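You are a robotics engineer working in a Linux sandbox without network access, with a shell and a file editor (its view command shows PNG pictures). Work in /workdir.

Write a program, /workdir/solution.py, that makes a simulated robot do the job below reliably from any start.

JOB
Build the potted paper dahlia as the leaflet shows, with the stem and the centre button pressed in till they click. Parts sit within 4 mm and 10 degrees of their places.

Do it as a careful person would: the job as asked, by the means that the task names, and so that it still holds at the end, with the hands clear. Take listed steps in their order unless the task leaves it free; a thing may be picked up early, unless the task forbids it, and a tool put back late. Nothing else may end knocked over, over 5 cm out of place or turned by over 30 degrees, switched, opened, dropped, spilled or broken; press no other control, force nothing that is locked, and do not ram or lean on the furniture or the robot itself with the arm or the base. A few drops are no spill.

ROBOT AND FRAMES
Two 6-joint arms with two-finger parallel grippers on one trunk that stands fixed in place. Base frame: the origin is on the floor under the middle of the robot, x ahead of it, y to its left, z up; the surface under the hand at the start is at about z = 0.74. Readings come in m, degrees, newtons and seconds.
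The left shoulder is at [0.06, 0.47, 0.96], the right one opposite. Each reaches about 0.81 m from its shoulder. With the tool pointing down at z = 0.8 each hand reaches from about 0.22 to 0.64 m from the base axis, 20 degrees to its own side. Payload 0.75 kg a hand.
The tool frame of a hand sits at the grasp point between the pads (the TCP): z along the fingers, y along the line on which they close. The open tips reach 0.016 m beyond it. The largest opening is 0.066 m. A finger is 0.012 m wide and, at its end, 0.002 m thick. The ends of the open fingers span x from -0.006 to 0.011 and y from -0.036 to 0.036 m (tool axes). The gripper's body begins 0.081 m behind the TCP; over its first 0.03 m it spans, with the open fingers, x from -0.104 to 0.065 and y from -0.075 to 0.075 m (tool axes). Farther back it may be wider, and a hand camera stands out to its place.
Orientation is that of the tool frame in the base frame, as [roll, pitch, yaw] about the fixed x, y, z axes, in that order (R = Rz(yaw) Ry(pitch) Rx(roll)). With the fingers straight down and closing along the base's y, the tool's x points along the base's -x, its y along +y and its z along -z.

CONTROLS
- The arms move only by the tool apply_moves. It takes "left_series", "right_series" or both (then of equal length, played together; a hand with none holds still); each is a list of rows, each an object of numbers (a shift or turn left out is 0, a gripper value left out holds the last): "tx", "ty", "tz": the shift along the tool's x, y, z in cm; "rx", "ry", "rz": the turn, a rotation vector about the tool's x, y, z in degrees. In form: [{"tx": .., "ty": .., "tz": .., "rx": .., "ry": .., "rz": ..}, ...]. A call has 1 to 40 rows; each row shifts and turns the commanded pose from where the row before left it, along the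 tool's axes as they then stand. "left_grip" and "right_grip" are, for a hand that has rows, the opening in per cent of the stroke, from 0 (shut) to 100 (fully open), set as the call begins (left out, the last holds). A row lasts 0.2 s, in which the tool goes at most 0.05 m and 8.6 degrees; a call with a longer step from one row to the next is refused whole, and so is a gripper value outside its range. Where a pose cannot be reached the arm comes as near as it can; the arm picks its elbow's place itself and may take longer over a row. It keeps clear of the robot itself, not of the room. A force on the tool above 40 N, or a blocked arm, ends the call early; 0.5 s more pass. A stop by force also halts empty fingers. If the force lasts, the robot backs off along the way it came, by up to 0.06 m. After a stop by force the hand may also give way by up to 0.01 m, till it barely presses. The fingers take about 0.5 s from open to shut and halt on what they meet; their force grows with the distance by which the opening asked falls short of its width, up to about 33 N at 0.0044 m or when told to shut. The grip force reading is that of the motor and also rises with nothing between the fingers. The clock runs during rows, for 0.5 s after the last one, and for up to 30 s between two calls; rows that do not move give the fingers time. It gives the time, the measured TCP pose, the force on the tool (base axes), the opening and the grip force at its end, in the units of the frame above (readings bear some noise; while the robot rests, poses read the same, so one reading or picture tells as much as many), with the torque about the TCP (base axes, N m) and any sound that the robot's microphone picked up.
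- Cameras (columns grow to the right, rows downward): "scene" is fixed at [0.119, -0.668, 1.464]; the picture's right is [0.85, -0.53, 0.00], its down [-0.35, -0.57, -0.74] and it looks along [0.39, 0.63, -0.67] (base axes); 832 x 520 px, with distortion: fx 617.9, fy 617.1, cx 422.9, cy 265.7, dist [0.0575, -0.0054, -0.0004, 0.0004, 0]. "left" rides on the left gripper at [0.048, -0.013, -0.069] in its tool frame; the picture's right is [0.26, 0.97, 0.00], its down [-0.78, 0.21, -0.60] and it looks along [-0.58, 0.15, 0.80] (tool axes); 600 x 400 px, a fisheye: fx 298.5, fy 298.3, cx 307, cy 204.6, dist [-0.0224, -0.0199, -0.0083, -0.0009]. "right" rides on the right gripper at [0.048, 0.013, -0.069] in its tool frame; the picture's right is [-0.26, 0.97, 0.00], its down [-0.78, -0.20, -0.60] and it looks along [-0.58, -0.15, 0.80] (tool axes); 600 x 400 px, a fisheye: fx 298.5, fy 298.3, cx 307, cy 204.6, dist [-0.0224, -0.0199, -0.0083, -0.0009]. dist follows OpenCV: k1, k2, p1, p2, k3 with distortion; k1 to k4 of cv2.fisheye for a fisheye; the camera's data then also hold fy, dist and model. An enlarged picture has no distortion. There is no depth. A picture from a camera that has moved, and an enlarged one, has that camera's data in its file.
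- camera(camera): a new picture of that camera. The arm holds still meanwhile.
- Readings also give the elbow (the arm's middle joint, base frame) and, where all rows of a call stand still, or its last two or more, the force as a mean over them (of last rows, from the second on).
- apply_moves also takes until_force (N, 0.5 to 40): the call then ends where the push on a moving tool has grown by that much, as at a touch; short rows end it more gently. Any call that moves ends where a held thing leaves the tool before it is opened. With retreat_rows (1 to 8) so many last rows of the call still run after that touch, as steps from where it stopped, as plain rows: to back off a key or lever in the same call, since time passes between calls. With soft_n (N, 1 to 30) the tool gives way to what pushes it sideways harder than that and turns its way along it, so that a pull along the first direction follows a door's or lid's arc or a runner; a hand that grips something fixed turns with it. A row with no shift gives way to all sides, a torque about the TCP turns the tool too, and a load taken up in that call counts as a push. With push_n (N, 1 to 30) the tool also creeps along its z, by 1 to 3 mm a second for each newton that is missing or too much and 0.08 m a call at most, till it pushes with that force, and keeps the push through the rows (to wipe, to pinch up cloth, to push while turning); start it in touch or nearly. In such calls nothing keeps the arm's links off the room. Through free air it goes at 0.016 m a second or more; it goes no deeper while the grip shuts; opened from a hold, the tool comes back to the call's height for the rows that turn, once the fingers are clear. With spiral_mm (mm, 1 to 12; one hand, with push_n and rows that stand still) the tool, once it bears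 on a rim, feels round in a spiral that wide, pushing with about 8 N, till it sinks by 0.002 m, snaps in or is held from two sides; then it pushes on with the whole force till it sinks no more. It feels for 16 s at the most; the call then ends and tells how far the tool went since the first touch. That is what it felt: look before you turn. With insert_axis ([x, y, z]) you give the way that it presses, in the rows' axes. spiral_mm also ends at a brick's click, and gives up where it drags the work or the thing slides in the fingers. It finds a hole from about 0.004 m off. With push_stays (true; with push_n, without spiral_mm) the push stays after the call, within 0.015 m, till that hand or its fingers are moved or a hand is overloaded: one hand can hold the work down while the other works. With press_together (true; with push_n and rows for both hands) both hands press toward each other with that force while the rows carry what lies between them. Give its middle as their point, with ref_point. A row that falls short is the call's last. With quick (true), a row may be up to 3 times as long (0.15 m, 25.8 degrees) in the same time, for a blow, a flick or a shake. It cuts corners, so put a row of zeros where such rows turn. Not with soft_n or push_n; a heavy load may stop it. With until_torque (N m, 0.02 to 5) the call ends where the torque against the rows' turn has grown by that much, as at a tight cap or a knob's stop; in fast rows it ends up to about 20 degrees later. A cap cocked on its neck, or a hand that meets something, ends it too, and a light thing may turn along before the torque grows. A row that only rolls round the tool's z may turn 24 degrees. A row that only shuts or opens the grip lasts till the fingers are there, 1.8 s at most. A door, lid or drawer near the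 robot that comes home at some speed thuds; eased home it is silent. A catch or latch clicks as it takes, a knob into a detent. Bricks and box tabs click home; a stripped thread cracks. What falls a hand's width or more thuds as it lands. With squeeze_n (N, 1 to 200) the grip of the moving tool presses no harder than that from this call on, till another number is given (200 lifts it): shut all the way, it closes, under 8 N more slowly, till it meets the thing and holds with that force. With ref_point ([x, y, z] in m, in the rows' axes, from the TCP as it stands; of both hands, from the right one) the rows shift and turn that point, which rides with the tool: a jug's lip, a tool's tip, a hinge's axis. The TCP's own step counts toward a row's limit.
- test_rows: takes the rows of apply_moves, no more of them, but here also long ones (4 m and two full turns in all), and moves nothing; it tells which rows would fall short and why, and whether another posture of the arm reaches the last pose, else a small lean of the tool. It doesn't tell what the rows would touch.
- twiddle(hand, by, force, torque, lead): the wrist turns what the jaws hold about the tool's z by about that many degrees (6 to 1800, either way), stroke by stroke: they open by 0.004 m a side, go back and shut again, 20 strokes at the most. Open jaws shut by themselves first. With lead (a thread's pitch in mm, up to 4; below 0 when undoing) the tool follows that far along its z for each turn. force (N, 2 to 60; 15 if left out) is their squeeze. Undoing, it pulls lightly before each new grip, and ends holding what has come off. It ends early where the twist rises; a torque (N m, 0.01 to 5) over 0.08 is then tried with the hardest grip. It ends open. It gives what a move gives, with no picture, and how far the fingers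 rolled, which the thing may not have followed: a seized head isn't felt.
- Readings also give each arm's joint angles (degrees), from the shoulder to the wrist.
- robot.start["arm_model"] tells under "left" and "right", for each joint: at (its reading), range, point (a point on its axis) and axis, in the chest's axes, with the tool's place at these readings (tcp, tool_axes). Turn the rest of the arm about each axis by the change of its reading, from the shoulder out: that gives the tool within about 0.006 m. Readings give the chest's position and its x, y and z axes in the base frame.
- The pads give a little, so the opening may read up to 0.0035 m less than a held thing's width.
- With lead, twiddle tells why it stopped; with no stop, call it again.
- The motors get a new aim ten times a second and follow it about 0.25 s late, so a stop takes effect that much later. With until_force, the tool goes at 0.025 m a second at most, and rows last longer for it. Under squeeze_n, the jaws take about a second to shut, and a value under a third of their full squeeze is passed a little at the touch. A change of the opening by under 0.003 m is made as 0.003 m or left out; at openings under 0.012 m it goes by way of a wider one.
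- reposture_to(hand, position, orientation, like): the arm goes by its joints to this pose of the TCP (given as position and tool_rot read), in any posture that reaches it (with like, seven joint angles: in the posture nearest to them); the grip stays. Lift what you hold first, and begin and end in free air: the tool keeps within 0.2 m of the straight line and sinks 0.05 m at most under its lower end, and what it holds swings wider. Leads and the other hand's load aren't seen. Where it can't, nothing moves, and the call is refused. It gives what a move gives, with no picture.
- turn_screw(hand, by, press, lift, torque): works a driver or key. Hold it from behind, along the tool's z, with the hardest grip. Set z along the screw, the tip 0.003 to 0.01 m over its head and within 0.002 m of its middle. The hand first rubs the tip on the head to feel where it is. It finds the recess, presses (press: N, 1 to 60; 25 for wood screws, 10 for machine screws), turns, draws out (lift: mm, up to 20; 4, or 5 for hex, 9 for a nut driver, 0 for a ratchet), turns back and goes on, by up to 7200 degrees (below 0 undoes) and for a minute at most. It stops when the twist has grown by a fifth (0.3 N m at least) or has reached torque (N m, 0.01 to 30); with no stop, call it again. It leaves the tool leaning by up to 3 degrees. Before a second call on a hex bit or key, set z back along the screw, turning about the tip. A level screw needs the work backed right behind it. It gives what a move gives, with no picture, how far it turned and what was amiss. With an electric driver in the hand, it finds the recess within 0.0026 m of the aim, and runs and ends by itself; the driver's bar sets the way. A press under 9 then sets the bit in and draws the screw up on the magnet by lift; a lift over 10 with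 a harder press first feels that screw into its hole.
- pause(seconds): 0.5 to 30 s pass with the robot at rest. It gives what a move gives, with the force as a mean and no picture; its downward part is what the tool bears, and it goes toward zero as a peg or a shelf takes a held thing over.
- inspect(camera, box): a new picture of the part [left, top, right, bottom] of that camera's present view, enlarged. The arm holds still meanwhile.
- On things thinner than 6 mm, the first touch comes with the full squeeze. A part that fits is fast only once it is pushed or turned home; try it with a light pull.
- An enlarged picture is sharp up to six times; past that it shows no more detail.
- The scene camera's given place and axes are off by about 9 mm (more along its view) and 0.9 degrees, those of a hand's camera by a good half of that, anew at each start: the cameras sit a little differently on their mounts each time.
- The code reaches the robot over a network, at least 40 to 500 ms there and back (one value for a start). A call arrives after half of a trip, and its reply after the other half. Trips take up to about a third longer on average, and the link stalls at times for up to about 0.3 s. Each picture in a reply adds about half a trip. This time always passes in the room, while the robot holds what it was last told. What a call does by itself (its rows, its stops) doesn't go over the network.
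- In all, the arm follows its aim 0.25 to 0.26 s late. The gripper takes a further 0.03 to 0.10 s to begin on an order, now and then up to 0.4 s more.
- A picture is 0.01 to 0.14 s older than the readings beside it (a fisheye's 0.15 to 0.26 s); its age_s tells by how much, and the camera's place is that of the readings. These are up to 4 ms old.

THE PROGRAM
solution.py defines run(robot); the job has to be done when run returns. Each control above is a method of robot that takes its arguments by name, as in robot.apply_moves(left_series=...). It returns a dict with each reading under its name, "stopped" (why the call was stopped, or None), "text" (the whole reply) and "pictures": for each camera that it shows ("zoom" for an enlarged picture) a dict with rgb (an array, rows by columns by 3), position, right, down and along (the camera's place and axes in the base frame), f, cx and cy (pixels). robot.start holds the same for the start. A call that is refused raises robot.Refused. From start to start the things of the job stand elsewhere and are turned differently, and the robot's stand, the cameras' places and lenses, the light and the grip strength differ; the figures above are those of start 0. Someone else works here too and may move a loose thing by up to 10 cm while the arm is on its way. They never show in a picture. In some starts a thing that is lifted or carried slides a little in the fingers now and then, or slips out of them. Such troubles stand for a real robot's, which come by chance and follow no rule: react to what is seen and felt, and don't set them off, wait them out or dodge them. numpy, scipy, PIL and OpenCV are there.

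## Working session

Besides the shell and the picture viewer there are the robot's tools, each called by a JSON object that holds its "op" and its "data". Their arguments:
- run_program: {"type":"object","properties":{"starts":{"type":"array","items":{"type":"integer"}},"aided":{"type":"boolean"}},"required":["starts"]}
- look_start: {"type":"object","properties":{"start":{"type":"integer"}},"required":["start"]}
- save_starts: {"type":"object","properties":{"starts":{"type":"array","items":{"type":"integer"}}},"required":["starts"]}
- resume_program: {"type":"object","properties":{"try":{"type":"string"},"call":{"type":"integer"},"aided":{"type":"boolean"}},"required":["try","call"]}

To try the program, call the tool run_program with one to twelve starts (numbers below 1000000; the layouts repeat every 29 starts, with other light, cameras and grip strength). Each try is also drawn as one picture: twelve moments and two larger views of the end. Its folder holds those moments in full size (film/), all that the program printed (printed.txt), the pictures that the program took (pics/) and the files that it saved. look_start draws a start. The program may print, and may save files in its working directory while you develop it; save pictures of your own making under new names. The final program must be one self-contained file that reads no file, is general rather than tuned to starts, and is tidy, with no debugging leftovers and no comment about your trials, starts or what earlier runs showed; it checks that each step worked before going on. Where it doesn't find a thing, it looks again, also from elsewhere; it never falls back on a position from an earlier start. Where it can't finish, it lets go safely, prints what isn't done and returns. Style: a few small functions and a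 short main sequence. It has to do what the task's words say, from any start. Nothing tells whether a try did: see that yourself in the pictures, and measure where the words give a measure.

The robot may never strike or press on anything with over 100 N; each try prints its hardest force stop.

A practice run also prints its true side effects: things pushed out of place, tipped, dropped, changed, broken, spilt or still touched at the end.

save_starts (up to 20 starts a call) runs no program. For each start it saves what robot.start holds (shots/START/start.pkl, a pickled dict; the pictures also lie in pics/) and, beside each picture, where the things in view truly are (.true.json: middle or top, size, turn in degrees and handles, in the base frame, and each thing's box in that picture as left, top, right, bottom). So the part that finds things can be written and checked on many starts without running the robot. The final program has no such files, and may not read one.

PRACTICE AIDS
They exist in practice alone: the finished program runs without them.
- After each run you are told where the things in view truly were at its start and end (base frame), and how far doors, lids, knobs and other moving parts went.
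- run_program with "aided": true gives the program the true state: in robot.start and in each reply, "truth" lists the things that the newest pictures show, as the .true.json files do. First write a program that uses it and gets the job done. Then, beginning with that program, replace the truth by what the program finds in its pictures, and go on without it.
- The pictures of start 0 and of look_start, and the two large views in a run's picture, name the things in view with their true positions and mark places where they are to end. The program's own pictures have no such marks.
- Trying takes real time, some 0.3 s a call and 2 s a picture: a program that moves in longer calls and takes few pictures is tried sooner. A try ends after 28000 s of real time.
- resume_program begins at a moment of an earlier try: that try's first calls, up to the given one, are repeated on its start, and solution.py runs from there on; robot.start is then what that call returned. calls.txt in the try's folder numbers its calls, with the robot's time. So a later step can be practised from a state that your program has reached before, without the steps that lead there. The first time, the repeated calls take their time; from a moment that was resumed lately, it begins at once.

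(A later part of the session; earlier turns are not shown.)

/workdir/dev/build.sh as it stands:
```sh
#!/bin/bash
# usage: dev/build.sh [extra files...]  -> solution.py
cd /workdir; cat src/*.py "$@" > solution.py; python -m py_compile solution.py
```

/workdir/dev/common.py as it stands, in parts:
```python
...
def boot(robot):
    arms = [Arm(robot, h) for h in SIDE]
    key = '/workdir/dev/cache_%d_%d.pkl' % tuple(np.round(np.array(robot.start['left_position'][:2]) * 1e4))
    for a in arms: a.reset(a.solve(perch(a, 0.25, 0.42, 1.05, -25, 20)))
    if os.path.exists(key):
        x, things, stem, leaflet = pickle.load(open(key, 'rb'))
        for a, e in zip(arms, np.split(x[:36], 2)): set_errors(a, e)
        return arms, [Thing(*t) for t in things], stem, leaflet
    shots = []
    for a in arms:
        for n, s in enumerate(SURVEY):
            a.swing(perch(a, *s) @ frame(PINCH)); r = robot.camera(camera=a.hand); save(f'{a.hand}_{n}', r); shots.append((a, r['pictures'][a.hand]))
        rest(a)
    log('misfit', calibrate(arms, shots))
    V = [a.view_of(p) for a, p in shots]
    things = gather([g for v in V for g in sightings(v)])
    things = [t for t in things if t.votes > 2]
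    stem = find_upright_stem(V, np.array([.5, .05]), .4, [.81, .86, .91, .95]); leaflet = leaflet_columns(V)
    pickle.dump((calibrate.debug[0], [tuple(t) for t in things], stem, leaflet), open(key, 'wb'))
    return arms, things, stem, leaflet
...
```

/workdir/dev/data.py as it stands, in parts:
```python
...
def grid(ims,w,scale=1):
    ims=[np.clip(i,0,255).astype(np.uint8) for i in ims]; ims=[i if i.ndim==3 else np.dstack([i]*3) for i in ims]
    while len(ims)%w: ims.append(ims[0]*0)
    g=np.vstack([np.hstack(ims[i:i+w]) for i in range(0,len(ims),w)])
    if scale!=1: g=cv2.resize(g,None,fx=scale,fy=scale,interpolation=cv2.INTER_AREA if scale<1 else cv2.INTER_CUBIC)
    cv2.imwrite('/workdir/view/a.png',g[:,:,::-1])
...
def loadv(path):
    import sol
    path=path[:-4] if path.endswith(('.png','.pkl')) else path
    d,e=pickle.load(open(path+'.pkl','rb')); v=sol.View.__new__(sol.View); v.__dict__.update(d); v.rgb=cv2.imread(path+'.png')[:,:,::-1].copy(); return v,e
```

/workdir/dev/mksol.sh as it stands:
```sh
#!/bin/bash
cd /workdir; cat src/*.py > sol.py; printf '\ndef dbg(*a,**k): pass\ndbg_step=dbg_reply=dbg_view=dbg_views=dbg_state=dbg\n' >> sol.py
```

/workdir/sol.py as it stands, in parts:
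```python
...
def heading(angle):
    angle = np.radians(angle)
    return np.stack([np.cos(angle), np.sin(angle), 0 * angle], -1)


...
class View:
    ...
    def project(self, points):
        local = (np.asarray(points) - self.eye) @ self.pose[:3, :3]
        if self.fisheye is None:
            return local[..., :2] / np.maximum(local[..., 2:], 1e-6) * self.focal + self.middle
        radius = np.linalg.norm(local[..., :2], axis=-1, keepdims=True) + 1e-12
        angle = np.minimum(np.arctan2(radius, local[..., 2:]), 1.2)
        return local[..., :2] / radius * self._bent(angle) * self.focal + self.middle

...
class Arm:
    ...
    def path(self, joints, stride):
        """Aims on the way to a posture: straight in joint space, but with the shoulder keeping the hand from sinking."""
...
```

```bash
cd /workdir; cat src/70_bench.py src/80_steps.py dev/dbg.py dev/e18.py
```

```text
# ---------------------------------------------------------------- what is where, and which way to take it

# x, y (to the hand's own side), z, skew and tilt of the poses from which the table is surveyed
LOOKOUTS = [(0.30, 0.14, 1.03, -20, 26), (0.38, 0.30, 1.06, -55, 42), (0.55, 0.28, 1.03, -25, 32), (0.45, 0.08, 1.04, -45, 40),
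            (0.32, 0.12, 1.03, 60, 24), (0.36, 0.02, 1.06, 25, 44), (0.53, 0.12, 1.03, 50, 30), (0.48, 0.28, 1.03, 20, 40),
            (0.28, 0.28, 1.03, 35, 35)]
THREADING_TILTS, OTHER_TILTS = (30, 35, 25, 40, 21), (44, 14, 6)
GUIDED = 0.074  # how far a hand can go down the stem before its camera comes near the top


def perch(arm, x, y, z, skew, tilt):
    point = np.array([x, -SIDE[arm.hand] * y, z])
    return frame(point, hand_rotation(bearing(point - shoulder(arm.hand)) - SIDE[arm.hand] * skew, tilt))


def resting(arm):
    return perch(arm, 0.25, 0.42, 1.05, -25 if arm.aim[5] > 0 else 25, 20)


class Bench:
    """The robot's arms and all that is known of the table."""

    def __init__(self, robot):
        self.arms = [Arm(robot, hand) for hand in SIDE]
        self.loose, self.built, self.views = [], [], []
        self.pot = self.holder = self.leaflet = self.turn = None
        self.planted = False
        for arm in self.arms:
            arm.reset(arm.solve(resting(arm)))

    def rest(self, arm):
        if apart(arm.pose[:3, 3], resting(arm)[:3, 3]) > 0.03:
            if arm.pose[2, 3] < TRAVEL - 0.012:
                arm.lift(arm.pose, TRAVEL - arm.pose[2, 3])
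            arm.swing(resting(arm))

    def go_above(self, arm, pose):
        self.rest(self.other(arm))
        arm.swing(at_travel(pose))

    def other(self, arm):
        return self.arms[arm is self.arms[0]]

    def survey(self):
        """Looks at the table from all sides and finds everything anew; the first time it also calibrates the arms."""
        shots = []
        for arm in self.arms:
            for lookout in LOOKOUTS:
                arm.swing(perch(arm, *lookout))
                shots.append((arm, arm.robot.camera(camera=arm.hand)["pictures"][arm.hand]))
            self.rest(arm)
        if not self.views:
            calibrate(self.arms, shots)
        self.views = [arm.view_of(picture) for arm, picture in shots]
        dbg_views('survey', self.views)
        things = [thing for thing in gather([s for view in self.views for s in sightings(view)]) if thing.votes > 2]
        wanted = ORDER[len(self.built):]
        self.loose = [thing for name in set(wanted) for thing in [t for t in things if t.name == name][:wanted.count(name)]]
        if self.leaflet is None:
            self.leaflet = leaflet_columns(self.views)
        if self.planted:
            stem = find_upright_stem(self.views, self.pot, 0.16, [max(self.stack, STEM_TOP - 0.06) + 0.004, STEM_TOP - 0.004])
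            self.pot = self.pot if stem is None else np.r_[stem[1, :2], SOIL]
        else:
            self.pot = next((thing.position for thing in things if thing.name == "pot"), None)
            stem = find_upright_stem(self.views, np.array([0.5, 0.05]), 0.4, TABLE + np.array([0.07, 0.12, 0.17, 0.21]))
            self.holder = None if stem is None else np.r_[stem[1, :2], TABLE]
        dbg('survey', self.pot, self.holder, *[f'\n   {t.name} {t.position * 1000} {t.turn:.0f} {t.votes}' for t in things])
        if stem is None or self.pot is None:
            raise Mishap("the stem or the pot is not to be seen")

    @property
    def stack(self):
        return SOIL + sum(PARTS[name].height for name in self.built)

    def fixtures(self):
        stem = [] if self.planted else [[*self.holder[:2], 0.008, TABLE + 0.23]]
        return np.vstack([self.leaflet, [*self.holder[:2], 0.04, TABLE + 0.037], *stem])

    def flower(self, layers):
        """The pot and the stem with so many layers, as upright columns."""
        columns, top = [[*self.pot[:2], 0.046, TABLE + 0.05], [*self.pot[:2], 0.008, STEM_TOP]], SOIL
        for name in ORDER[:layers]:
            top += PARTS[name].height
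            columns.extend(footprint(Thing(name, np.r_[self.pot[:2], top], self.turn + PARTS[name].turn, 0)))
        return np.array(columns)

    def ways_to(self, thing, tilts, layers=None):
        """Stances to take a loose part or to put it down, with so many layers on the stem or with the stem still in its holder."""
        standing = self.flower(0)[:1] if layers is None else self.flower(layers)
        outline = footprint(thing)
        if np.any(apart(outline[:, None], standing[2:]) < outline[:, 2:3] + standing[2:, 2] + 0.003):
            return []
        others = [footprint(t) for t in self.loose if t.name != thing.name or apart(t.position, thing.position) > 0.01]
        fixtures = self.fixtures() if layers is None else self.fixtures()[:len(self.leaflet) + 1]
        return stances(self.arms, pinch_point(thing), tilts, np.vstack([fixtures, standing, *others]))

    def release_point(self, layer):
        """Where the fingertips let go of a layer."""
        seat = SOIL + sum(PARTS[name].height for name in ORDER[:layer])
        return np.r_[self.pot[:2], max(seat + PARTS[ORDER[layer]].pinch + 0.003, STEM_TOP - GUIDED)]

    def route(self, thing, layer):
        """The best pair of stances to take a part and to thread it as that layer, turned as the leaflet shows; None if there is none."""
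        part, point = PARTS[thing.name], self.release_point(layer)
        puts = stances(self.arms, point, THREADING_TILTS, self.leaflet)
        routes = []
        for take in self.ways_to(thing, THREADING_TILTS, layer):
            for put in puts:
                off = wrap(thing.turn + put.azimuth - take.azimuth - self.turn - part.turn, period(part)) if part.tips else 0.0
                if put.arm is take.arm and put.tilt == take.tilt and abs(off) < 1.6:
                    roll = skew_side(take, thing.position) != skew_side(put, point)
                    routes.append((take.strain + put.strain + 1.5 * roll, take, put))
        return min(routes, key=lambda route: route[0], default=None)

    def next_part(self):
        """The loose part that goes on next, with its route."""
        layer = len(self.built)
        choices = [(thing, self.route(thing, layer)) for thing in self.loose if thing.name == ORDER[layer]]
        if not choices:
            raise Mishap(f"the {ORDER[layer]} is not to be seen")
        return min(choices, key=lambda choice: choice[1][0] if choice[1] else np.inf)

    def choose_turn(self):
        """Turns the flower so that both pairs of leaves are easy to put on, and else as the leaflet does."""
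        scores = {}
        for self.turn in range(0, 180, 15):
            routes = [self.route(thing, ORDER.index(thing.name)) for thing in self.loose if PARTS[thing.name].tips == 2]
            scores[self.turn] = sum(route[0] if route else 10.0 for route in routes) + abs(self.turn - 90) / 200
        self.turn = min(scores, key=scores.get)


# ---------------------------------------------------------------- the steps

STEM_GRIP = frame((-0.004, 0, 0.008))  # from the stem's axis to the fingertips
STEM_TILT, STEM_GRIP_HEIGHT = 64, 0.092  # the height is above the stem's foot


def holds(arm, width):
    return abs(arm.reading("finger_gap") - width + 0.0012) < 0.0035


def take_stem(bench):
    """Draws the stem from its holder; gives the stance in which to plant it."""
    point, goal = bench.holder + (0.008 + STEM_GRIP_HEIGHT) * UP, bench.pot + (STEM_GRIP_HEIGHT - STEM_DEPTH) * UP
    low = np.vstack([bench.fixtures()[:-1], bench.flower(0)[:1], *map(footprint, bench.loose)])
    ways = [[s for s in stances(bench.arms[:1], p, [STEM_TILT], low) if not skew_side(s, p)] for p in (point, goal)]
    if not all(ways):
        raise Mishap("the hand has no room at the stem or at the pot")
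    take, put = ways[0][0], ways[1][0]
    arm = take.arm
    bench.go_above(arm, posed(take, point) @ STEM_GRIP)
    arm.grip(FULL_OPENING)
    arm.lower(posed(take, point + 0.03 * UP) @ STEM_GRIP)
    view = arm.look()
    ends, width, shows = trace_stem(view, point - 0.04 * UP, point + 0.04 * UP, 0.012)
    dbg_view('stem', view, ends=ends, width=width, shows=shows)
    if shows < 0.6:
        raise Mishap("the stem is not in its place")
    ends = view.eye + (ends - view.eye) * 1.95 * STEM_RADIUS / width
    grasp = posed(take, ends[0] + (ends[1] - ends[0]) * (point - ends[0])[2] / (ends[1] - ends[0])[2]) @ STEM_GRIP
    arm.lower(grasp)
    arm.grip(0.0, squeeze_n=200)
    if not holds(arm, 2 * STEM_RADIUS):
        raise Mishap("the fingers missed the stem")
    arm.lift(grasp, 0.1)
    return put


def sight_stem(bench, arm, azimuth):
    """The other hand looks at the hole from one side: which way is sideways, and how far the stem is off and leans that way."""
    watcher = bench.other(arm)
    pose = frame(bench.pot - 0.1 * heading(azimuth) + 0.1 * UP, hand_rotation(azimuth, 48))
    if watcher.pose[2, 3] > TRAVEL - 0.02:
        watcher.swing(at_travel(pose))
    watcher.swing(pose)
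    view = watcher.zoom(bench.pot + 0.02 * UP, 0.045)
    hole, round_ = find_circles(view, bench.pot, 0.014, (POT_MOUTH,))
    ends, _, shows = trace_stem(view, hole + 0.03 * UP, hole + 0.062 * UP, 0.014)
    dbg_view('hole', view, hole=hole, round=round_, ends=ends, shows=shows)
    if round_ < 0.7 or shows < 0.6:
        raise Mishap("the stem is not above the pot's hole")
    sideways = unit(np.cross(UP, hole - view.eye))
    low, high = (ends - hole) @ sideways
    return sideways[:2], sideways @ arm.pose[:3, 3] - (low - (high - low) / 4), (high - low) / 0.032


def plant_stem(bench):
    put = take_stem(bench)
    arm = put.arm
    pose = posed(put, bench.pot + STEM_GRIP_HEIGHT * UP) @ STEM_GRIP
    arm.swing(raised(pose, 0.06))
    arm.lower(raised(pose, 0.024))
    sides = [sight_stem(bench, arm, bearing(bench.pot - shoulder(bench.other(arm).hand)) + skew) for skew in (12, 66)]
    sideways, places, leans = map(np.array, zip(*sides))
    pose[:2, 3] = np.linalg.solve(sideways, places)
    foot = np.r_[(pose @ np.linalg.inv(STEM_GRIP))[:2, 3], SOIL]
    pose = frame(foot, turn(np.degrees(np.cross(np.r_[np.linalg.solve(sideways, leans), 0], UP)))) @ frame(-foot) @ pose
    bench.rest(bench.other(arm))
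    arm.lower(raised(pose, 0.002))
    if arm.lower(raised(pose, -0.007))[2] > 0.004:
        raise Mishap("the stem does not enter the hole")
    arm.lower(raised(pose, 0.003 - STEM_DEPTH))
    clicked = arm.press(0.012)
    dbg('planted', clicked, (arm.pose - pose)[:3, 3] * 1000)
    bench.planted, bench.pot = True, foot
    arm.grip(FULL_OPENING)
    bench.rest(arm)


def find_stem_top(bench, stance):
    """Looks at the stem from above with an empty hand, in the posture in which that hand is going to work there."""
    top = np.r_[bench.pot[:2], STEM_TOP]
    bench.go_above(stance.arm, posed(stance, top))
    stance.arm.grip(0.04)
    view = stance.arm.zoom(top, 0.03)
    found, shows = find_circles(view, top, 0.012, (STEM_FLAT, STEM_RADIUS))
    dbg_view('top', view, guess=top, found=found, shows=shows)
    if shows < 0.5:
        raise Mishap("the stem's top is not in its place")
    bench.pot = np.r_[found[:2], SOIL]


def measure_hold(view, part, hold):
    """The pose of a held part's top in the hand, brought up to date by a picture."""
    guess = view.hand @ hold
    top, shows = find_hub(view, part, guess[:3, 3], 0.005, 0.004)
    foot, through = find_circles(view, top - (part.height - 0.0006) * UP, 0.003, (BORE,), [top - 0.0006 * UP])
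    dbg_view('hold', view, top=top, shows=shows, foot=foot, through=through, moved=(top - guess[:3, 3]) * 1000)
    if shows < 1.0:
        raise Mishap("a part is not held as it should be")
    lean = np.cross(guess[:3, 2], unit(top - foot)) if through > 1.0 else np.zeros(3)
    return np.linalg.inv(view.hand) @ frame(top, turn(np.degrees(lean)) @ guess[:3, :3])


def take(bench, thing, stance):
    """Takes a loose part by its hub; gives the pose of its top in the hand, with x toward a tip."""
    arm, part = stance.arm, PARTS[thing.name]
    bench.go_above(arm, posed(stance, pinch_point(thing)))
    arm.grip(2 * part.hub + 0.007)
    arm.lower(posed(stance, pinch_point(thing) + 0.026 * UP))
    view = arm.zoom(thing.position, part.hub + 0.015)
    top, shows = find_hub(view, part, thing.position, 0.008, 0.004)
    dbg_view('hover', view, name=thing.name, top=top, shows=shows, off=(top - thing.position) * 1000)
    if shows < 1.3:
        raise Mishap(f"the {thing.name} is not in its place")
    grasp = posed(stance, pinch_point(thing._replace(position=top)))
    arm.lower(grasp)
    arm.grip(0.0, squeeze_n=10)
    hold = np.linalg.inv(arm.pose) @ frame(top, about_z(thing.turn))
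    dbg('gripped', arm.reading('finger_gap'), (arm.pose - grasp)[:3, 3] * 1000)
    if not holds(arm, 2 * part.hub):
        raise Mishap(f"the fingers missed the {thing.name}")
    arm.lift(grasp, 0.04)
    hold = measure_hold(arm.zoom((arm.pose @ hold)[:3, 3], part.hub + 0.008), part, hold)
    if part.tips > 2:
        view = arm.zoom((arm.pose @ hold)[:3, 3], 0.65 * part.length)
        held = view.hand @ hold
        hold = hold @ frame(rotation=about_z(wrap(petal_turn(view, held[:3, 3], part, stance.azimuth, 60) - bearing(held[:3, 0]), 360 / part.tips)))
        dbg_view('petals', view, turn=bearing((view.hand @ hold)[:3, 0]), before=thing.turn)
    arm.lift(grasp, TRAVEL - grasp[2, 3])
    return hold


def threading_turn(bench, arm, part, hold, stance):
    """The turn for a held part that is right for the flower and nearest to the planned stance."""
    planned = bearing((posed(stance, bench.pot) @ hold)[:3, 0])
    turns = bench.turn + part.turn + np.arange(0, 360, period(part)) if part.tips else [planned]
    top = bench.release_point(len(bench.built)) + (part.height - part.pinch) * UP
    scores = {right + off: strain(arm, frame(top, about_z(right + off)) @ np.linalg.inv(hold), bench.leaflet) + abs(wrap(right - planned)) / 60 + abs(off) / 3
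              for right in turns for off in (0, -2, 2, -4, 4)}
    dbg('turn', planned, min(scores, key=scores.get), min(scores.values()))
    if min(scores.values()) == np.inf:
        raise Mishap("the part lies turned too far in the fingers")
    return min(scores, key=scores.get)


def thread(bench):
    """Puts the next layer on the stem."""
    thing, route = bench.next_part()
    if route is None:
        raise Mishap(f"there is no way to the {thing.name}")
    _, taking, putting = route
    arm, part = taking.arm, PARTS[thing.name]
    dbg('=== thread', thing.name, arm.hand, taking[2:], putting[2:], route[0])
    find_stem_top(bench, putting)
    hold = take(bench, thing, taking)
    rotation = about_z(threading_turn(bench, arm, part, hold, putting))
    top = np.r_[bench.pot[:2], STEM_TOP]

    def at(gap):
        return frame(top + (gap + part.height) * UP, rotation) @ np.linalg.inv(hold)

    bench.go_above(arm, at(0.0))
    for gap in (0.009, 0.003, -0.004):
        miss = arm.lower(at(gap))
        view = arm.zoom((arm.pose @ hold)[:3, 3], part.hub + 0.008)
        hold = measure_hold(view, part, hold)
        ends = apply(view.hand @ hold, [(0, 0, -0.0006), (0, 0, 0.0006 - part.height)])
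        found, shows = find_circles(view, top, 0.004, (STEM_FLAT,), ends if gap > 0 else ends[:1])
        dbg_view('bore', view, gap=gap, ends=ends, top=top, found=found, shows=shows, miss=miss * 1000, off=(found - ends[1]) * 1000, d=(found - top) * 1000)
    if thing.name == "button":
        arm.grip(0.0, squeeze_n=200)
        arm.lower(at(bench.stack + 0.003 - STEM_TOP))
        dbg('button', arm.press(0.008), (arm.pose @ hold)[:3, 3] * 1000)
    else:
        arm.lower(at(bench.release_point(len(bench.built))[2] - part.pinch - STEM_TOP))
    pose = arm.pose
    dbg('release', bearing((arm.pose @ hold)[:3, 0]), bench.turn + part.turn, (arm.pose @ hold)[:3, 3] * 1000)
    arm.grip(2 * part.hub + 0.004)
    bench.built.append(thing.name)
    bench.loose = [t for t in bench.loose if t is not thing]
    arm.lift(pose, TRAVEL - pose[2, 3])


import pickle, os, time
from PIL import Image
np.set_printoptions(precision=2, suppress=True, linewidth=200)
COUNT = [0]
def dbg(*o):
    with open('out.txt', 'a') as f: print('%.0f' % Arm.reply['time'], *[('%.4g' % x if isinstance(x, (float, np.floating)) else x) for x in o], file=f)
def dbg_step(arm, pose):
    with open('steps.txt', 'a') as f: print('%.1f' % arm.reply['time'], arm.hand[0], '%.1f' % (pose[2, 3] * 1000), (arm.pose - pose)[:3, 3] * 1000, arm.reading('ft_force'), arm.reading('finger_gap'), file=f)
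def dbg_reply(arm):
    if arm.reply['stopped'] or arm.reply.get('heard'): dbg('REPLY', arm.reply['stopped'], arm.reply.get('heard'))
def dbg_view(label, view, quiet=False, **extra):
    COUNT[0] += 1; name = '%03d_%s' % (COUNT[0], label); os.makedirs('v', exist_ok=True)
    Image.fromarray(view.rgb).save('v/' + name + '.png', compress_level=1)
    pickle.dump(({k: v for k, v in view.__dict__.items() if k != 'rgb'}, extra), open('v/' + name + '.pkl', 'wb'))
    if not quiet: dbg(name, *[x for k, v in extra.items() if k not in ('ends', 'top', 'foot', 'guess', 'hole', 'found') for x in (k, v)])
def dbg_views(label, views):
    for v in views: dbg_view(label, v, True)
def dbg_state(bench, label):
    d = {k: v for k, v in bench.__dict__.items() if k not in ('arms', 'views')}; d['loose'] = [tuple(t) for t in d['loose']]
    arms = [{k: v for k, v in a.__dict__.items() if k != 'robot'} for a in bench.arms]
    pickle.dump((d, arms, Arm.reply['time']), open('state_%s.pkl' % label, 'wb'))
def run(robot):
    bench = Bench(robot)
    bench.survey()
    bench.choose_turn(); dbg('turn', bench.turn)
    for t in bench.loose:
        r = bench.route(t, ORDER.index(t.name)); dbg(t.name, r and (r[0], r[1].arm.hand, r[1][2:], r[2][2:]))
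    dbg_state(bench, 'surveyed')
    try:
        plant_stem(bench); dbg_state(bench, 'planted')
        while len(bench.built) < len(ORDER):
            thread(bench); dbg_state(bench, str(len(bench.built)))
    except Mishap as e: dbg('MISHAP', e)
    for a in bench.arms: bench.rest(a)
```

```bash
cd /workdir; dev/build.sh dev/dbg.py dev/e18.py; cat dev/data.py
```

```text
import sys,json,pickle,glob
sys.path.insert(0,'/workdir')
import cv2,numpy as np
def load(path):
    c=pickle.load(open(path+'.pkl','rb')); c['rgb']=cv2.imread(path+'.png')[:,:,::-1].copy(); return c
def truth(s):
    d={}
    for cam in ('scene','left','right'):
        for t in json.load(open(f'/workdir/shots/{s}/pics/000_{cam}.true.json'))['things']: d[(t['name'],tuple(t['centre']))]=t
    return list(d.values())
def grid(ims,w,scale=1):
    ims=[np.clip(i,0,255).astype(np.uint8) for i in ims]; ims=[i if i.ndim==3 else np.dstack([i]*3) for i in ims]
    while len(ims)%w: ims.append(ims[0]*0)
    g=np.vstack([np.hstack(ims[i:i+w]) for i in range(0,len(ims),w)])
    if scale!=1: g=cv2.resize(g,None,fx=scale,fy=scale,interpolation=cv2.INTER_AREA if scale<1 else cv2.INTER_CUBIC)
    cv2.imwrite('/workdir/view/a.png',g[:,:,::-1])
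NAME={'weighted clay pot':'pot','felt soil disc':'felt disc','stem sleeve':'sleeve','large leaf pair':'large leaves','small leaf pair':'small leaves','star calyx':'calyx','crimson petal ring':'crimson ring','dark pink petal ring':'dark pink ring','rose pink petal ring':'rose pink ring','coral petal ring':'coral ring','peach petal ring':'peach ring','cream petal ring':'cream ring','stamen ring':'stamen ring','flower stem':'stem'}
def survey(run,s,N=9):
    import sol
    class R: start=pickle.load(open(f'/workdir/shots/{s}/start.pkl','rb'))
    arms=[sol.Arm(R,h) for h in sol.SIDE]; shots=[]
    for a in arms:
        for n in range(N):
            c=load(f'/workdir/runs/{run}_start{s}/{a.hand}_{n}'); shots.append((a,c))
    return arms,shots
def plot(series,w=640,h=150,label=''):
    im=np.full((h,w,3),255,np.uint8); lo=min(np.min(s) for s in series); hi=max(np.max(s) for s in series)+1e-9
    Y=lambda v:(h-8-(np.asarray(v)-lo)/(hi-lo)*(h-16)).astype(int)
    if lo<0<hi: cv2.line(im,(0,int(Y(0))),(w,int(Y(0))),(200,200,200))
    for s,c in zip(series,[(0,0,200),(220,0,0),(0,150,0),(200,150,0)]):
        p=np.c_[np.linspace(4,w-4,len(s)).astype(int),Y(s)].astype(np.int32); cv2.polylines(im,[p],False,c,1,cv2.LINE_AA)
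        for q in p: cv2.circle(im,tuple(map(int,q)),1,c,-1)
    cv2.putText(im,'%s %.2f..%.2f'%(label,lo,hi),(4,12),0,0.4,(0,0,0)); im[-1]=0; im[:,-1]=0; return im
def loadv(path):
    import sol
    path=path[:-4] if path.endswith(('.png','.pkl')) else path
    d,e=pickle.load(open(path+'.pkl','rb')); v=sol.View.__new__(sol.View); v.__dict__.update(d); v.rgb=cv2.imread(path+'.png')[:,:,::-1].copy(); return v,e
```

{"op": "run_program", "data": {"starts": [1,6]}}

```text
start 1: the program crashed; ended at 168 s after 124 calls; force stops 0; side effects: dh stem is still touched; picture: runs/023_start1/film.png
truly, at the start (base frame, m): weighted clay pot middle [0.457, 0.021, 0.765], turned -91.0 degrees; felt soil disc middle [0.342, 0.018, 0.745], turned 107.0 degrees; stem sleeve middle [0.339, -0.105, 0.75], turned -48.0 degrees; large leaf pair middle [0.582, 0.194, 0.746], turned 86.0 degrees; stem sleeve middle [0.497, 0.161, 0.75], turned -167.0 degrees; small leaf pair middle [0.466, -0.249, 0.746], turned -102.0 degrees; stem sleeve middle [0.267, -0.013, 0.75], turned -40.0 degrees; star calyx middle [0.258, 0.078, 0.746], turned 108.0 degrees; crimson petal ring middle [0.353, 0.26, 0.745], turned -83.0 degrees; dark pink petal ring middle [0.621, -0.246, 0.746], turned 10.0 degrees; rose pink petal ring middle [0.294, -0.222, 0.748], turned -95.0 degrees; coral petal ring middle [0.486, 0.266, 0.749], turned -2.0 degrees; peach petal ring middle [0.494, -0.127, 0.749], turned -163.0 degrees; cream petal ring middle [0.443, 0.144, 0.749], turned 81.0 degrees; stamen ring middle [0.269, -0.058, 0.745], turned -131.0 degrees; flower stem middle [0.567, 0.004, 0.858], turned -11.0 degrees
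truly, at the end (base frame, m): weighted clay pot middle [0.457, 0.021, 0.765], turned -91.0 degrees; felt soil disc middle [0.342, 0.018, 0.745], turned 107.0 degrees; large leaf pair middle [0.582, 0.194, 0.746], turned 86.0 degrees; stem sleeve middle [0.497, 0.161, 0.75], turned -167.0 degrees; small leaf pair middle [0.466, -0.249, 0.746], turned -102.0 degrees; stem sleeve middle [0.267, -0.013, 0.75], turned -40.0 degrees; star calyx middle [0.258, 0.078, 0.746], turned 108.0 degrees; crimson petal ring middle [0.353, 0.26, 0.745], turned -83.0 degrees; dark pink petal ring middle [0.621, -0.246, 0.746], turned 10.0 degrees; rose pink petal ring middle [0.294, -0.222, 0.748], turned -95.0 degrees; coral petal ring middle [0.486, 0.266, 0.749], turned -2.0 degrees; peach petal ring middle [0.494, -0.127, 0.749], turned -163.0 degrees; cream petal ring middle [0.443, 0.144, 0.749], turned 81.0 degrees; stamen ring middle [0.269, -0.058, 0.745], turned -131.0 degrees; flower stem middle [0.255, 0.413, 1.081], turned 27.0 degrees; centre button middle [0.524, 0.127, 0.749], turned -91.0 degrees
Traceback (most recent call last):
  File "solution.py", line 1071, in run
    for a in bench.arms: bench.rest(a)
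                         ~~~~~~~~~~^^^
  File "solution.py", line 756, in rest
    arm.lift(arm.pose, TRAVEL - arm.pose[2, 3])
    ~~~~~~~~^^^^^^^^^^^^^^^^^^^^^^^^^^^^^^^^^^^
  File "solution.py", line 551, in lift
    self.step(raised(pose, rise))
    ~~~~~~~~~^^^^^^^^^^^^^^^^^^^^
  File "solution.py", line 527, in step
    joints = self.reach(frame(-self.drift) @ pose)
  File "solution.py", line 484, in reach
    raise Mishap(f"the {self.hand} arm does not reach there")
<run_path>.Mishap: the right arm does not reach there

start 6: the program ran to its end; ended at 182 s after 134 calls; force stops 0; side effects: dh stem is still touched; picture: runs/023_start6/film.png
truly, at the start (base frame, m): weighted clay pot middle [0.445, -0.025, 0.765], turned -90.0 degrees; felt soil disc middle [0.271, 0.013, 0.745], turned -118.0 degrees; stem sleeve middle [0.363, -0.083, 0.75], turned 3.0 degrees; large leaf pair middle [0.595, 0.241, 0.746], turned 82.0 degrees; stem sleeve middle [0.481, 0.064, 0.75], turned 131.0 degrees; small leaf pair middle [0.416, -0.275, 0.746], turned -90.0 degrees; stem sleeve middle [0.55, -0.091, 0.75], turned 114.0 degrees; star calyx middle [0.327, 0.1, 0.746], turned -94.0 degrees; crimson petal ring middle [0.322, 0.208, 0.745], turned -86.0 degrees; dark pink petal ring middle [0.531, -0.266, 0.746], turned 17.0 degrees; rose pink petal ring middle [0.3, -0.26, 0.748], turned -158.0 degrees; coral petal ring middle [0.465, 0.134, 0.749], turned 1.0 degrees; peach petal ring middle [0.454, -0.135, 0.749], turned -123.0 degrees; cream petal ring middle [0.289, -0.098, 0.749], turned 142.0 degrees; stamen ring middle [0.354, 0.026, 0.745], turned -39.0 degrees; flower stem middle [0.556, 0.0, 0.858], turned -31.0 degrees
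truly, at the end (base frame, m): weighted clay pot middle [0.445, -0.025, 0.765], turned -90.0 degrees; felt soil disc middle [0.271, 0.013, 0.745], turned -118.0 degrees; stem sleeve middle [0.363, -0.083, 0.75], turned 3.0 degrees; large leaf pair middle [0.595, 0.241, 0.746], turned 82.0 degrees; stem sleeve middle [0.481, 0.064, 0.75], turned 131.0 degrees; small leaf pair middle [0.416, -0.275, 0.746], turned -90.0 degrees; stem sleeve middle [0.55, -0.091, 0.75], turned 114.0 degrees; star calyx middle [0.327, 0.1, 0.746], turned -94.0 degrees; crimson petal ring middle [0.322, 0.208, 0.745], turned -86.0 degrees; dark pink petal ring middle [0.531, -0.266, 0.746], turned 17.0 degrees; rose pink petal ring middle [0.3, -0.26, 0.748], turned -158.0 degrees; coral petal ring middle [0.465, 0.134, 0.749], turned 1.0 degrees; peach petal ring middle [0.454, -0.135, 0.749], turned -123.0 degrees; cream petal ring middle [0.289, -0.098, 0.749], turned 142.0 degrees; stamen ring middle [0.354, 0.026, 0.745], turned -39.0 degrees; flower stem middle [0.261, 0.408, 1.076], turned 16.0 degrees
```

```bash
cd /workdir; cat runs/023_start1/out.txt; cat runs/023_start6/out.txt; ls runs/023_start6/v | tail -8
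```

```text
71 calibration 0.4723
71 survey [0.46 0.02 0.79] [0.57 0.01 0.74] 
   felt disc [348.98  20.44 750.5 ] 0 32 
   sleeve [ 345.93 -102.84  760.  ] 0 29 
   pot [464.07  24.82 787.  ] 0 28 
   stamen ring [275.89 -55.28 749.  ] 0 26 
   sleeve [273.81 -11.09 760.  ] 0 26 
   calyx [265.76  78.17 752.  ] -36 24 
   sleeve [503.23 165.25 760.  ] 0 22 
   small leaves [ 473.14 -245.47  752.  ] 78 17 
   large leaves [586.47 198.18 752.  ] 86 15 
   button [530.38 130.44 758.  ] 0 13 
   coral ring [491.28 270.04 750.  ] -2 12 
   crimson ring [358.78 263.8  750.  ] 7 11 
   dark pink ring [ 629.71 -242.21  750.  ] 10 11 
   rose pink ring [ 301.92 -219.34  750.  ] 13 11 
   cream ring [448.79 147.03 750.  ] -8 10 
   peach ring [ 500.92 -123.99  750.  ] 17 10
71 turn 60
71 coral ring (np.float64(0.375), 'left', (np.float64(-77.87489775686494), 30), (np.float64(-70.7716421985543), 30))
71 dark pink ring (np.float64(0.7625658067491439), 'right', (np.float64(-1.2069018310770332), 30), (np.float64(33.76471883944441), 30))
71 large leaves (np.float64(0.09999999999999999), 'left', (np.float64(7.6925864536115505), 30), (np.float64(-18.77164219855431), 30))
71 felt disc (np.float64(0.4884580083338458), 'left', (np.float64(-25.2669680074981), 30), (np.float64(-18.77164219855431), 30))
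71 small leaves (np.float64(1.0461940855395742), 'right', (np.float64(-30.477515754517512), 30), (np.float64(42.76471883944441), 30))
71 crimson ring (np.float64(0.4513788107049983), 'left', (np.float64(-96.61149981708249), 30), (np.float64(-73.7716421985543), 30))
71 peach ring (np.float64(0.8386042887034164), 'right', (np.float64(70.12314265828917), 30), (np.float64(67.76471883944441), 30))
71 button (np.float64(0.8823780469460623), 'left', (np.float64(-70.82503147026493), 30), (np.float64(-76.7716421985543), 30))
71 stamen ring (np.float64(0.9024397529039405), 'right', (np.float64(109.49991098232397), 30), (np.float64(61.76471883944441), 30))
71 cream ring (np.float64(0.8684951580175849), 'left', (np.float64(-13.7167055801537), 30), (np.float64(-12.77164219855431), 30))
71 calyx (np.float64(0.5625), 'left', (np.float64(-118.2941788448533), 30), (np.float64(-58.77164219855431), 30))
71 rose pink ring (np.float64(1.0416666666666665), 'right', (np.float64(93.01666435101018), 35), (np.float64(67.76471883944441), 35))
71 sleeve (np.float64(0.6956549429113897), 'left', (np.float64(-83.47426155571864), 30), (np.float64(-76.7716421985543), 30))
71 sleeve (np.float64(0.2735090385867594), 'left', (np.float64(-113.03835869768172), 30), (np.float64(-76.7716421985543), 30))
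71 sleeve (np.float64(0.6538965276030037), 'left', (np.float64(-108.51143178979045), 30), (np.float64(-76.7716421985543), 30))
116 019_stem width 0.0074 shows 0.9013
149 020_hole round 1.494 shows 0.8793
152 021_hole round 1.563 shows 0.8498
156 MISHAP the right arm does not reach there
72 calibration 0.3614
72 survey [ 0.45 -0.02  0.79] [0.56 0.   0.74] 
   stamen ring [353.45  29.93 749.  ] 0 32 
   sleeve [363.96 -79.59 760.  ] 0 30 
   pot [445.86 -20.89 787.  ] 0 26 
   sleeve [481.44  67.82 760.  ] 0 25 
   sleeve [552.38 -86.57 760.  ] 0 24 
   calyx [327.23 105.1  752.  ] -21 23 
   felt disc [271.05  16.33 750.5 ] 0 20 
   coral ring [464.47 138.08 750.  ] 1 19 
   crimson ring [321.81 211.69 750.  ] 4 14 
   small leaves [ 417.01 -272.2   752.  ] -90 14 
   rose pink ring [ 301.67 -257.48  750.  ] -14 13 
   cream ring [290.19 -96.11 750.  ] 8 13 
   large leaves [592.89 245.93 752.  ] 82 11 
   peach ring [ 454.67 -132.36  750.  ] 12 9 
   button [511.92 271.28 758.  ] 0 8 
   dark pink ring [ 532.8  -262.94  750.  ] -13 8
72 turn 45
72 cream ring (np.float64(0.4296678362482396), 'right', (np.float64(111.38089199729629), 30), (np.float64(81.33198185446702), 30))
72 crimson ring (np.float64(0.6990289960808982), 'left', (np.float64(-106.6143512896538), 30), (np.float64(-65.83093320160502), 30))
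72 rose pink ring (np.float64(0.6423856737039619), 'right', (np.float64(91.32742882535075), 30), (np.float64(78.33198185446702), 30))
72 button (np.float64(0.5396103722338617), 'left', (np.float64(23.26357294295616), 30), (np.float64(-37.83093320160502), 30))
72 large leaves (np.float64(0.5026611376099651), 'left', (np.float64(12.194666614077292), 30), (np.float64(-25.83093320160502), 30))
72 peach ring (np.float64(0.2764253094857148), 'right', (np.float64(87.54675986978147), 30), (np.float64(75.33198185446702), 30))
72 felt disc (np.float64(0.23932535040329947), 'right', (np.float64(110.5404763245149), 30), (np.float64(78.33198185446702), 30))
72 stamen ring (np.float64(0.594759249072777), 'right', (np.float64(21.587895812264726), 30), (np.float64(20.331981854467017), 30))
72 calyx (np.float64(0.7612668496328656), 'right', (np.float64(42.07736759613505), 30), (np.float64(35.33198185446702), 30))
72 coral ring (np.float64(0.5231385474209733), 'left', (np.float64(-86.37289580115461), 30), (np.float64(-59.83093320160502), 30))
72 dark pink ring (np.float64(0.25), 'right', (np.float64(-23.34951014830008), 30), (np.float64(20.331981854467017), 30))
72 small leaves (np.float64(0.4248103730926363), 'right', (np.float64(-27.011960371007707), 30), (np.float64(17.331981854467017), 30))
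72 sleeve (np.float64(0.2664999110323013), 'right', (np.float64(5.096995489801209), 30), (np.float64(20.331981854467017), 30))
72 sleeve (np.float64(0.7667036814215552), 'left', (np.float64(-78.66033909874812), 30), (np.float64(-65.83093320160502), 30))
72 sleeve (np.float64(0.27473578258489634), 'right', (np.float64(63.90852787592148), 30), (np.float64(78.33198185446702), 30))
118 019_stem width 0.0078 shows 0.8866
150 020_hole round 1.539 shows 0.8402
153 021_hole round 1.573 shows 0.8635
172 MISHAP the stem does not enter the hole
018_survey.pkl
018_survey.png
019_stem.pkl
019_stem.png
020_hole.pkl
020_hole.png
021_hole.pkl
021_hole.png
```

```bash
cd /workdir; tail -42 runs/023_start6/steps.txt; echo; tail -12 runs/023_start1/steps.txt; cat > dev/v1.py <<'E'
import sys; sys.path.insert(0,'/workdir/dev'); from data import *
import sol
ims=[]
for p in sys.argv[1:]:
    v,e=loadv(p); im=v.rgb.copy()
    def mark(P,c):
        for q in np.atleast_2d(v.project(P)): cv2.drawMarker(im,tuple(int(round(x)) for x in q),c,cv2.MARKER_CROSS,9)
    def circ(P,r,c):
        pts=v.project(P+r*sol.heading(np.arange(0,360,12.0)))
        for q in pts: cv2.circle(im,tuple(int(round(x)) for x in q),1,c,-1)
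    if 'ends' in e: mark(e['ends'],(255,0,0))
    if 'hole' in e: circ(e['hole'],0.0059,(0,0,255))
    if 'found' in e: circ(e['found'],0.0026,(0,0,255))
    if 'top' in e and 'found' not in e: circ(e['top'],0.005,(0,0,255))
    if 'foot' in e: circ(e['foot'],0.0044,(255,0,0))
    cv2.putText(im,p.split('/')[-1][:-4],(4,14),0,0.5,(255,255,0))
    ims.append(cv2.resize(im,(600,600)) if im.shape[0]==im.shape[1] else np.vstack([im,np.zeros((200,600,3),np.uint8)]))
n=len(ims); w=2 if n<=4 else 3 if n<=9 else 4 if n<=16 else 5
grid(ims,w,min(1,1400/(600*w)))
E
dev/mksol.sh; python dev/v1.py runs/023_start{1,6}/v/02[01]_hole.png
```

```text
119.7 l 845.9 [ 2.45 -2.18  7.16] [-1.1, 0.5, 2.5] 0.0659
120.5 l 841.6 [ 2.01 -2.35  4.47] [-0.4, 0.4, 2.5] 0.0659
121.2 l 838.7 [ 2.2  -2.3   3.78] [-0.2, 1.1, 1.1] 0.0659
122.0 l 836.8 [ 1.4  -1.84  3.13] [1.1, -0.2, 2.0] 0.0659
122.8 l 835.1 [ 0.95 -1.65  1.11] [0.9, -0.4, 1.9] 0.0659
123.6 l 832.9 [ 0.76 -1.29  1.75] [0.2, -0.6, 1.2] 0.0659
125.7 l 836.9 [-2.07  0.45 -2.51] [4.2, -3.8, -0.8] 0.0068
126.5 l 842.9 [-3.25  1.37 -8.49] [4.2, -3.6, -1.8] 0.0068
127.3 l 852.9 [ -4.31   1.94 -12.79] [2.8, -2.1, -3.5] 0.0068
128.2 l 872.9 [ -3.45   2.31 -11.95] [0.6, -0.8, -2.8] 0.0068
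129.4 l 912.9 [-0.81  1.19 -8.06] [-0.2, -0.4, -4.6] 0.0068
130.4 l 932.9 [-0.63  1.04 -5.17] [1.0, -0.2, -3.4] 0.0068
133.5 l 913.5 [ 0.3  -0.48 -1.16] [1.8, -0.6, 1.4] 0.0068
134.3 l 907.7 [ 0.27 -0.43  0.08] [0.5, -0.9, 1.8] 0.0068
135.1 l 903.8 [ 0.13 -0.17  0.1 ] [0.1, -0.4, 1.9] 0.0068
135.8 l 901.2 [ 0.01 -0.21 -0.58] [0.8, -0.2, 1.8] 0.0068
136.7 l 899.4 [ 0.33 -0.12  0.38] [0.4, -0.3, 1.0] 0.0068
137.4 l 897.7 [-0.3   0.25 -0.1 ] [-0.8, 1.1, 1.5] 0.0068
138.2 l 895.9 [-0.01  0.55 -0.77] [-0.4, -0.3, 1.7] 0.0068
154.4 r 894.4 [ 1.56 -0.39  0.65] [-1.3, -1.1, -0.7] 0.0659
155.2 r 900.4 [ 1.77 -0.   -3.46] [6.8, 3.4, -1.6] 0.0659
156.0 r 910.4 [-0.33 -1.16 -5.55] [-0.1, 0.2, -2.7] 0.0659
157.0 r 930.4 [ 0.41 -0.1  -4.11] [0.0, 0.6, -2.0] 0.0659
158.2 r 970.4 [ 1.52  0.23 -3.93] [0.7, 2.1, -2.7] 0.0659
159.4 r 1025.0 [ 1.22 -0.08 -1.74] [1.4, 0.3, -3.2] 0.0659
163.7 l 884.9 [-2.07  4.04 -4.95] [-3.5, 3.9, 0.3] 0.0068
164.5 l 881.2 [-0.88  2.84 -4.45] [-3.5, 3.2, 1.8] 0.0068
165.3 l 878.7 [-0.48  1.93 -2.66] [-3.9, 3.0, 1.5] 0.0068
166.1 l 877.0 [-0.4   1.84 -0.97] [-2.9, 4.6, 2.0] 0.0068
166.8 l 875.3 [0.53 0.32 0.77] [-3.1, 3.6, 3.6] 0.0068
167.6 l 873.6 [ 1.04 -0.2   2.35] [-2.9, 4.9, 3.2] 0.0068
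168.4 l 872.3 [ 1.04 -0.85  3.7 ] [-3.4, 3.5, 4.4] 0.0068
169.2 l 869.7 [ 1.46 -2.25  5.83] [-3.2, 2.5, 5.8] 0.0068
169.9 l 868.0 [ 1.48 -3.24  7.85] [-1.1, 2.3, 6.1] 0.0068
170.7 l 866.3 [ 1.51 -4.23  9.37] [0.6, -1.3, 8.1] 0.0068
171.5 l 864.6 [ 1.4  -4.74 11.01] [1.4, -2.1, 9.9] 0.0068
172.5 l 879.7 [ 0.01 -0.34 -3.44] [0.4, -1.2, -0.6] 0.0068
173.2 l 885.7 [-1.05  0.27 -9.69] [1.6, -2.5, -2.3] 0.0068
174.0 l 895.7 [-1.94  0.93 -9.51] [0.0, -0.4, -3.2] 0.0068
175.0 l 915.7 [-0.41  1.44 -6.08] [0.8, -0.1, -3.1] 0.0068
176.2 l 955.7 [ 1.39  1.72 -5.2 ] [0.2, -0.1, -3.1] 0.0068
177.5 l 1025.0 [ 1.38  0.44 -3.69] [1.0, -0.8, -3.6] 0.0068

154.1 r 899.6 [-0.08 -0.22 -5.94] [0.3, 0.9, -2.4] 0.0659
154.9 r 909.6 [-0.65 -0.34 -4.95] [1.1, -0.1, -2.6] 0.0659
155.9 r 929.6 [ 0.8  -1.02 -4.62] [0.2, 0.2, -3.0] 0.0659
156.7 l 895.9 [ 2.97 -0.29 -2.61] [-0.7, 0.5, -2.9] 0.0062
157.5 l 901.9 [ 3.45 -0.93  0.18] [2.4, -1.9, -3.1] 0.0062
158.2 l 911.9 [ 1.76 -0.24 -0.44] [1.8, -1.0, -2.9] 0.0062
159.2 l 931.9 [ 0.48  0.39 -2.31] [0.1, -0.1, -3.0] 0.0062
160.4 l 971.9 [ 1.52  0.7  -1.58] [-1.0, -0.3, -2.6] 0.0062
161.6 l 1025.0 [-0.28  1.86 -0.99] [0.8, 0.2, -2.2] 0.0062
166.4 r 932.8 [-0.42 -0.15 -2.77] [-5.3, -1.2, -0.7] 0.0659
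167.2 r 938.8 [-0.72 -0.22 -5.27] [-5.5, -2.1, -0.9] 0.0659
168.0 r 948.8 [-1.31 -0.21 -9.98] [-3.1, -1.0, -1.9] 0.0659
```

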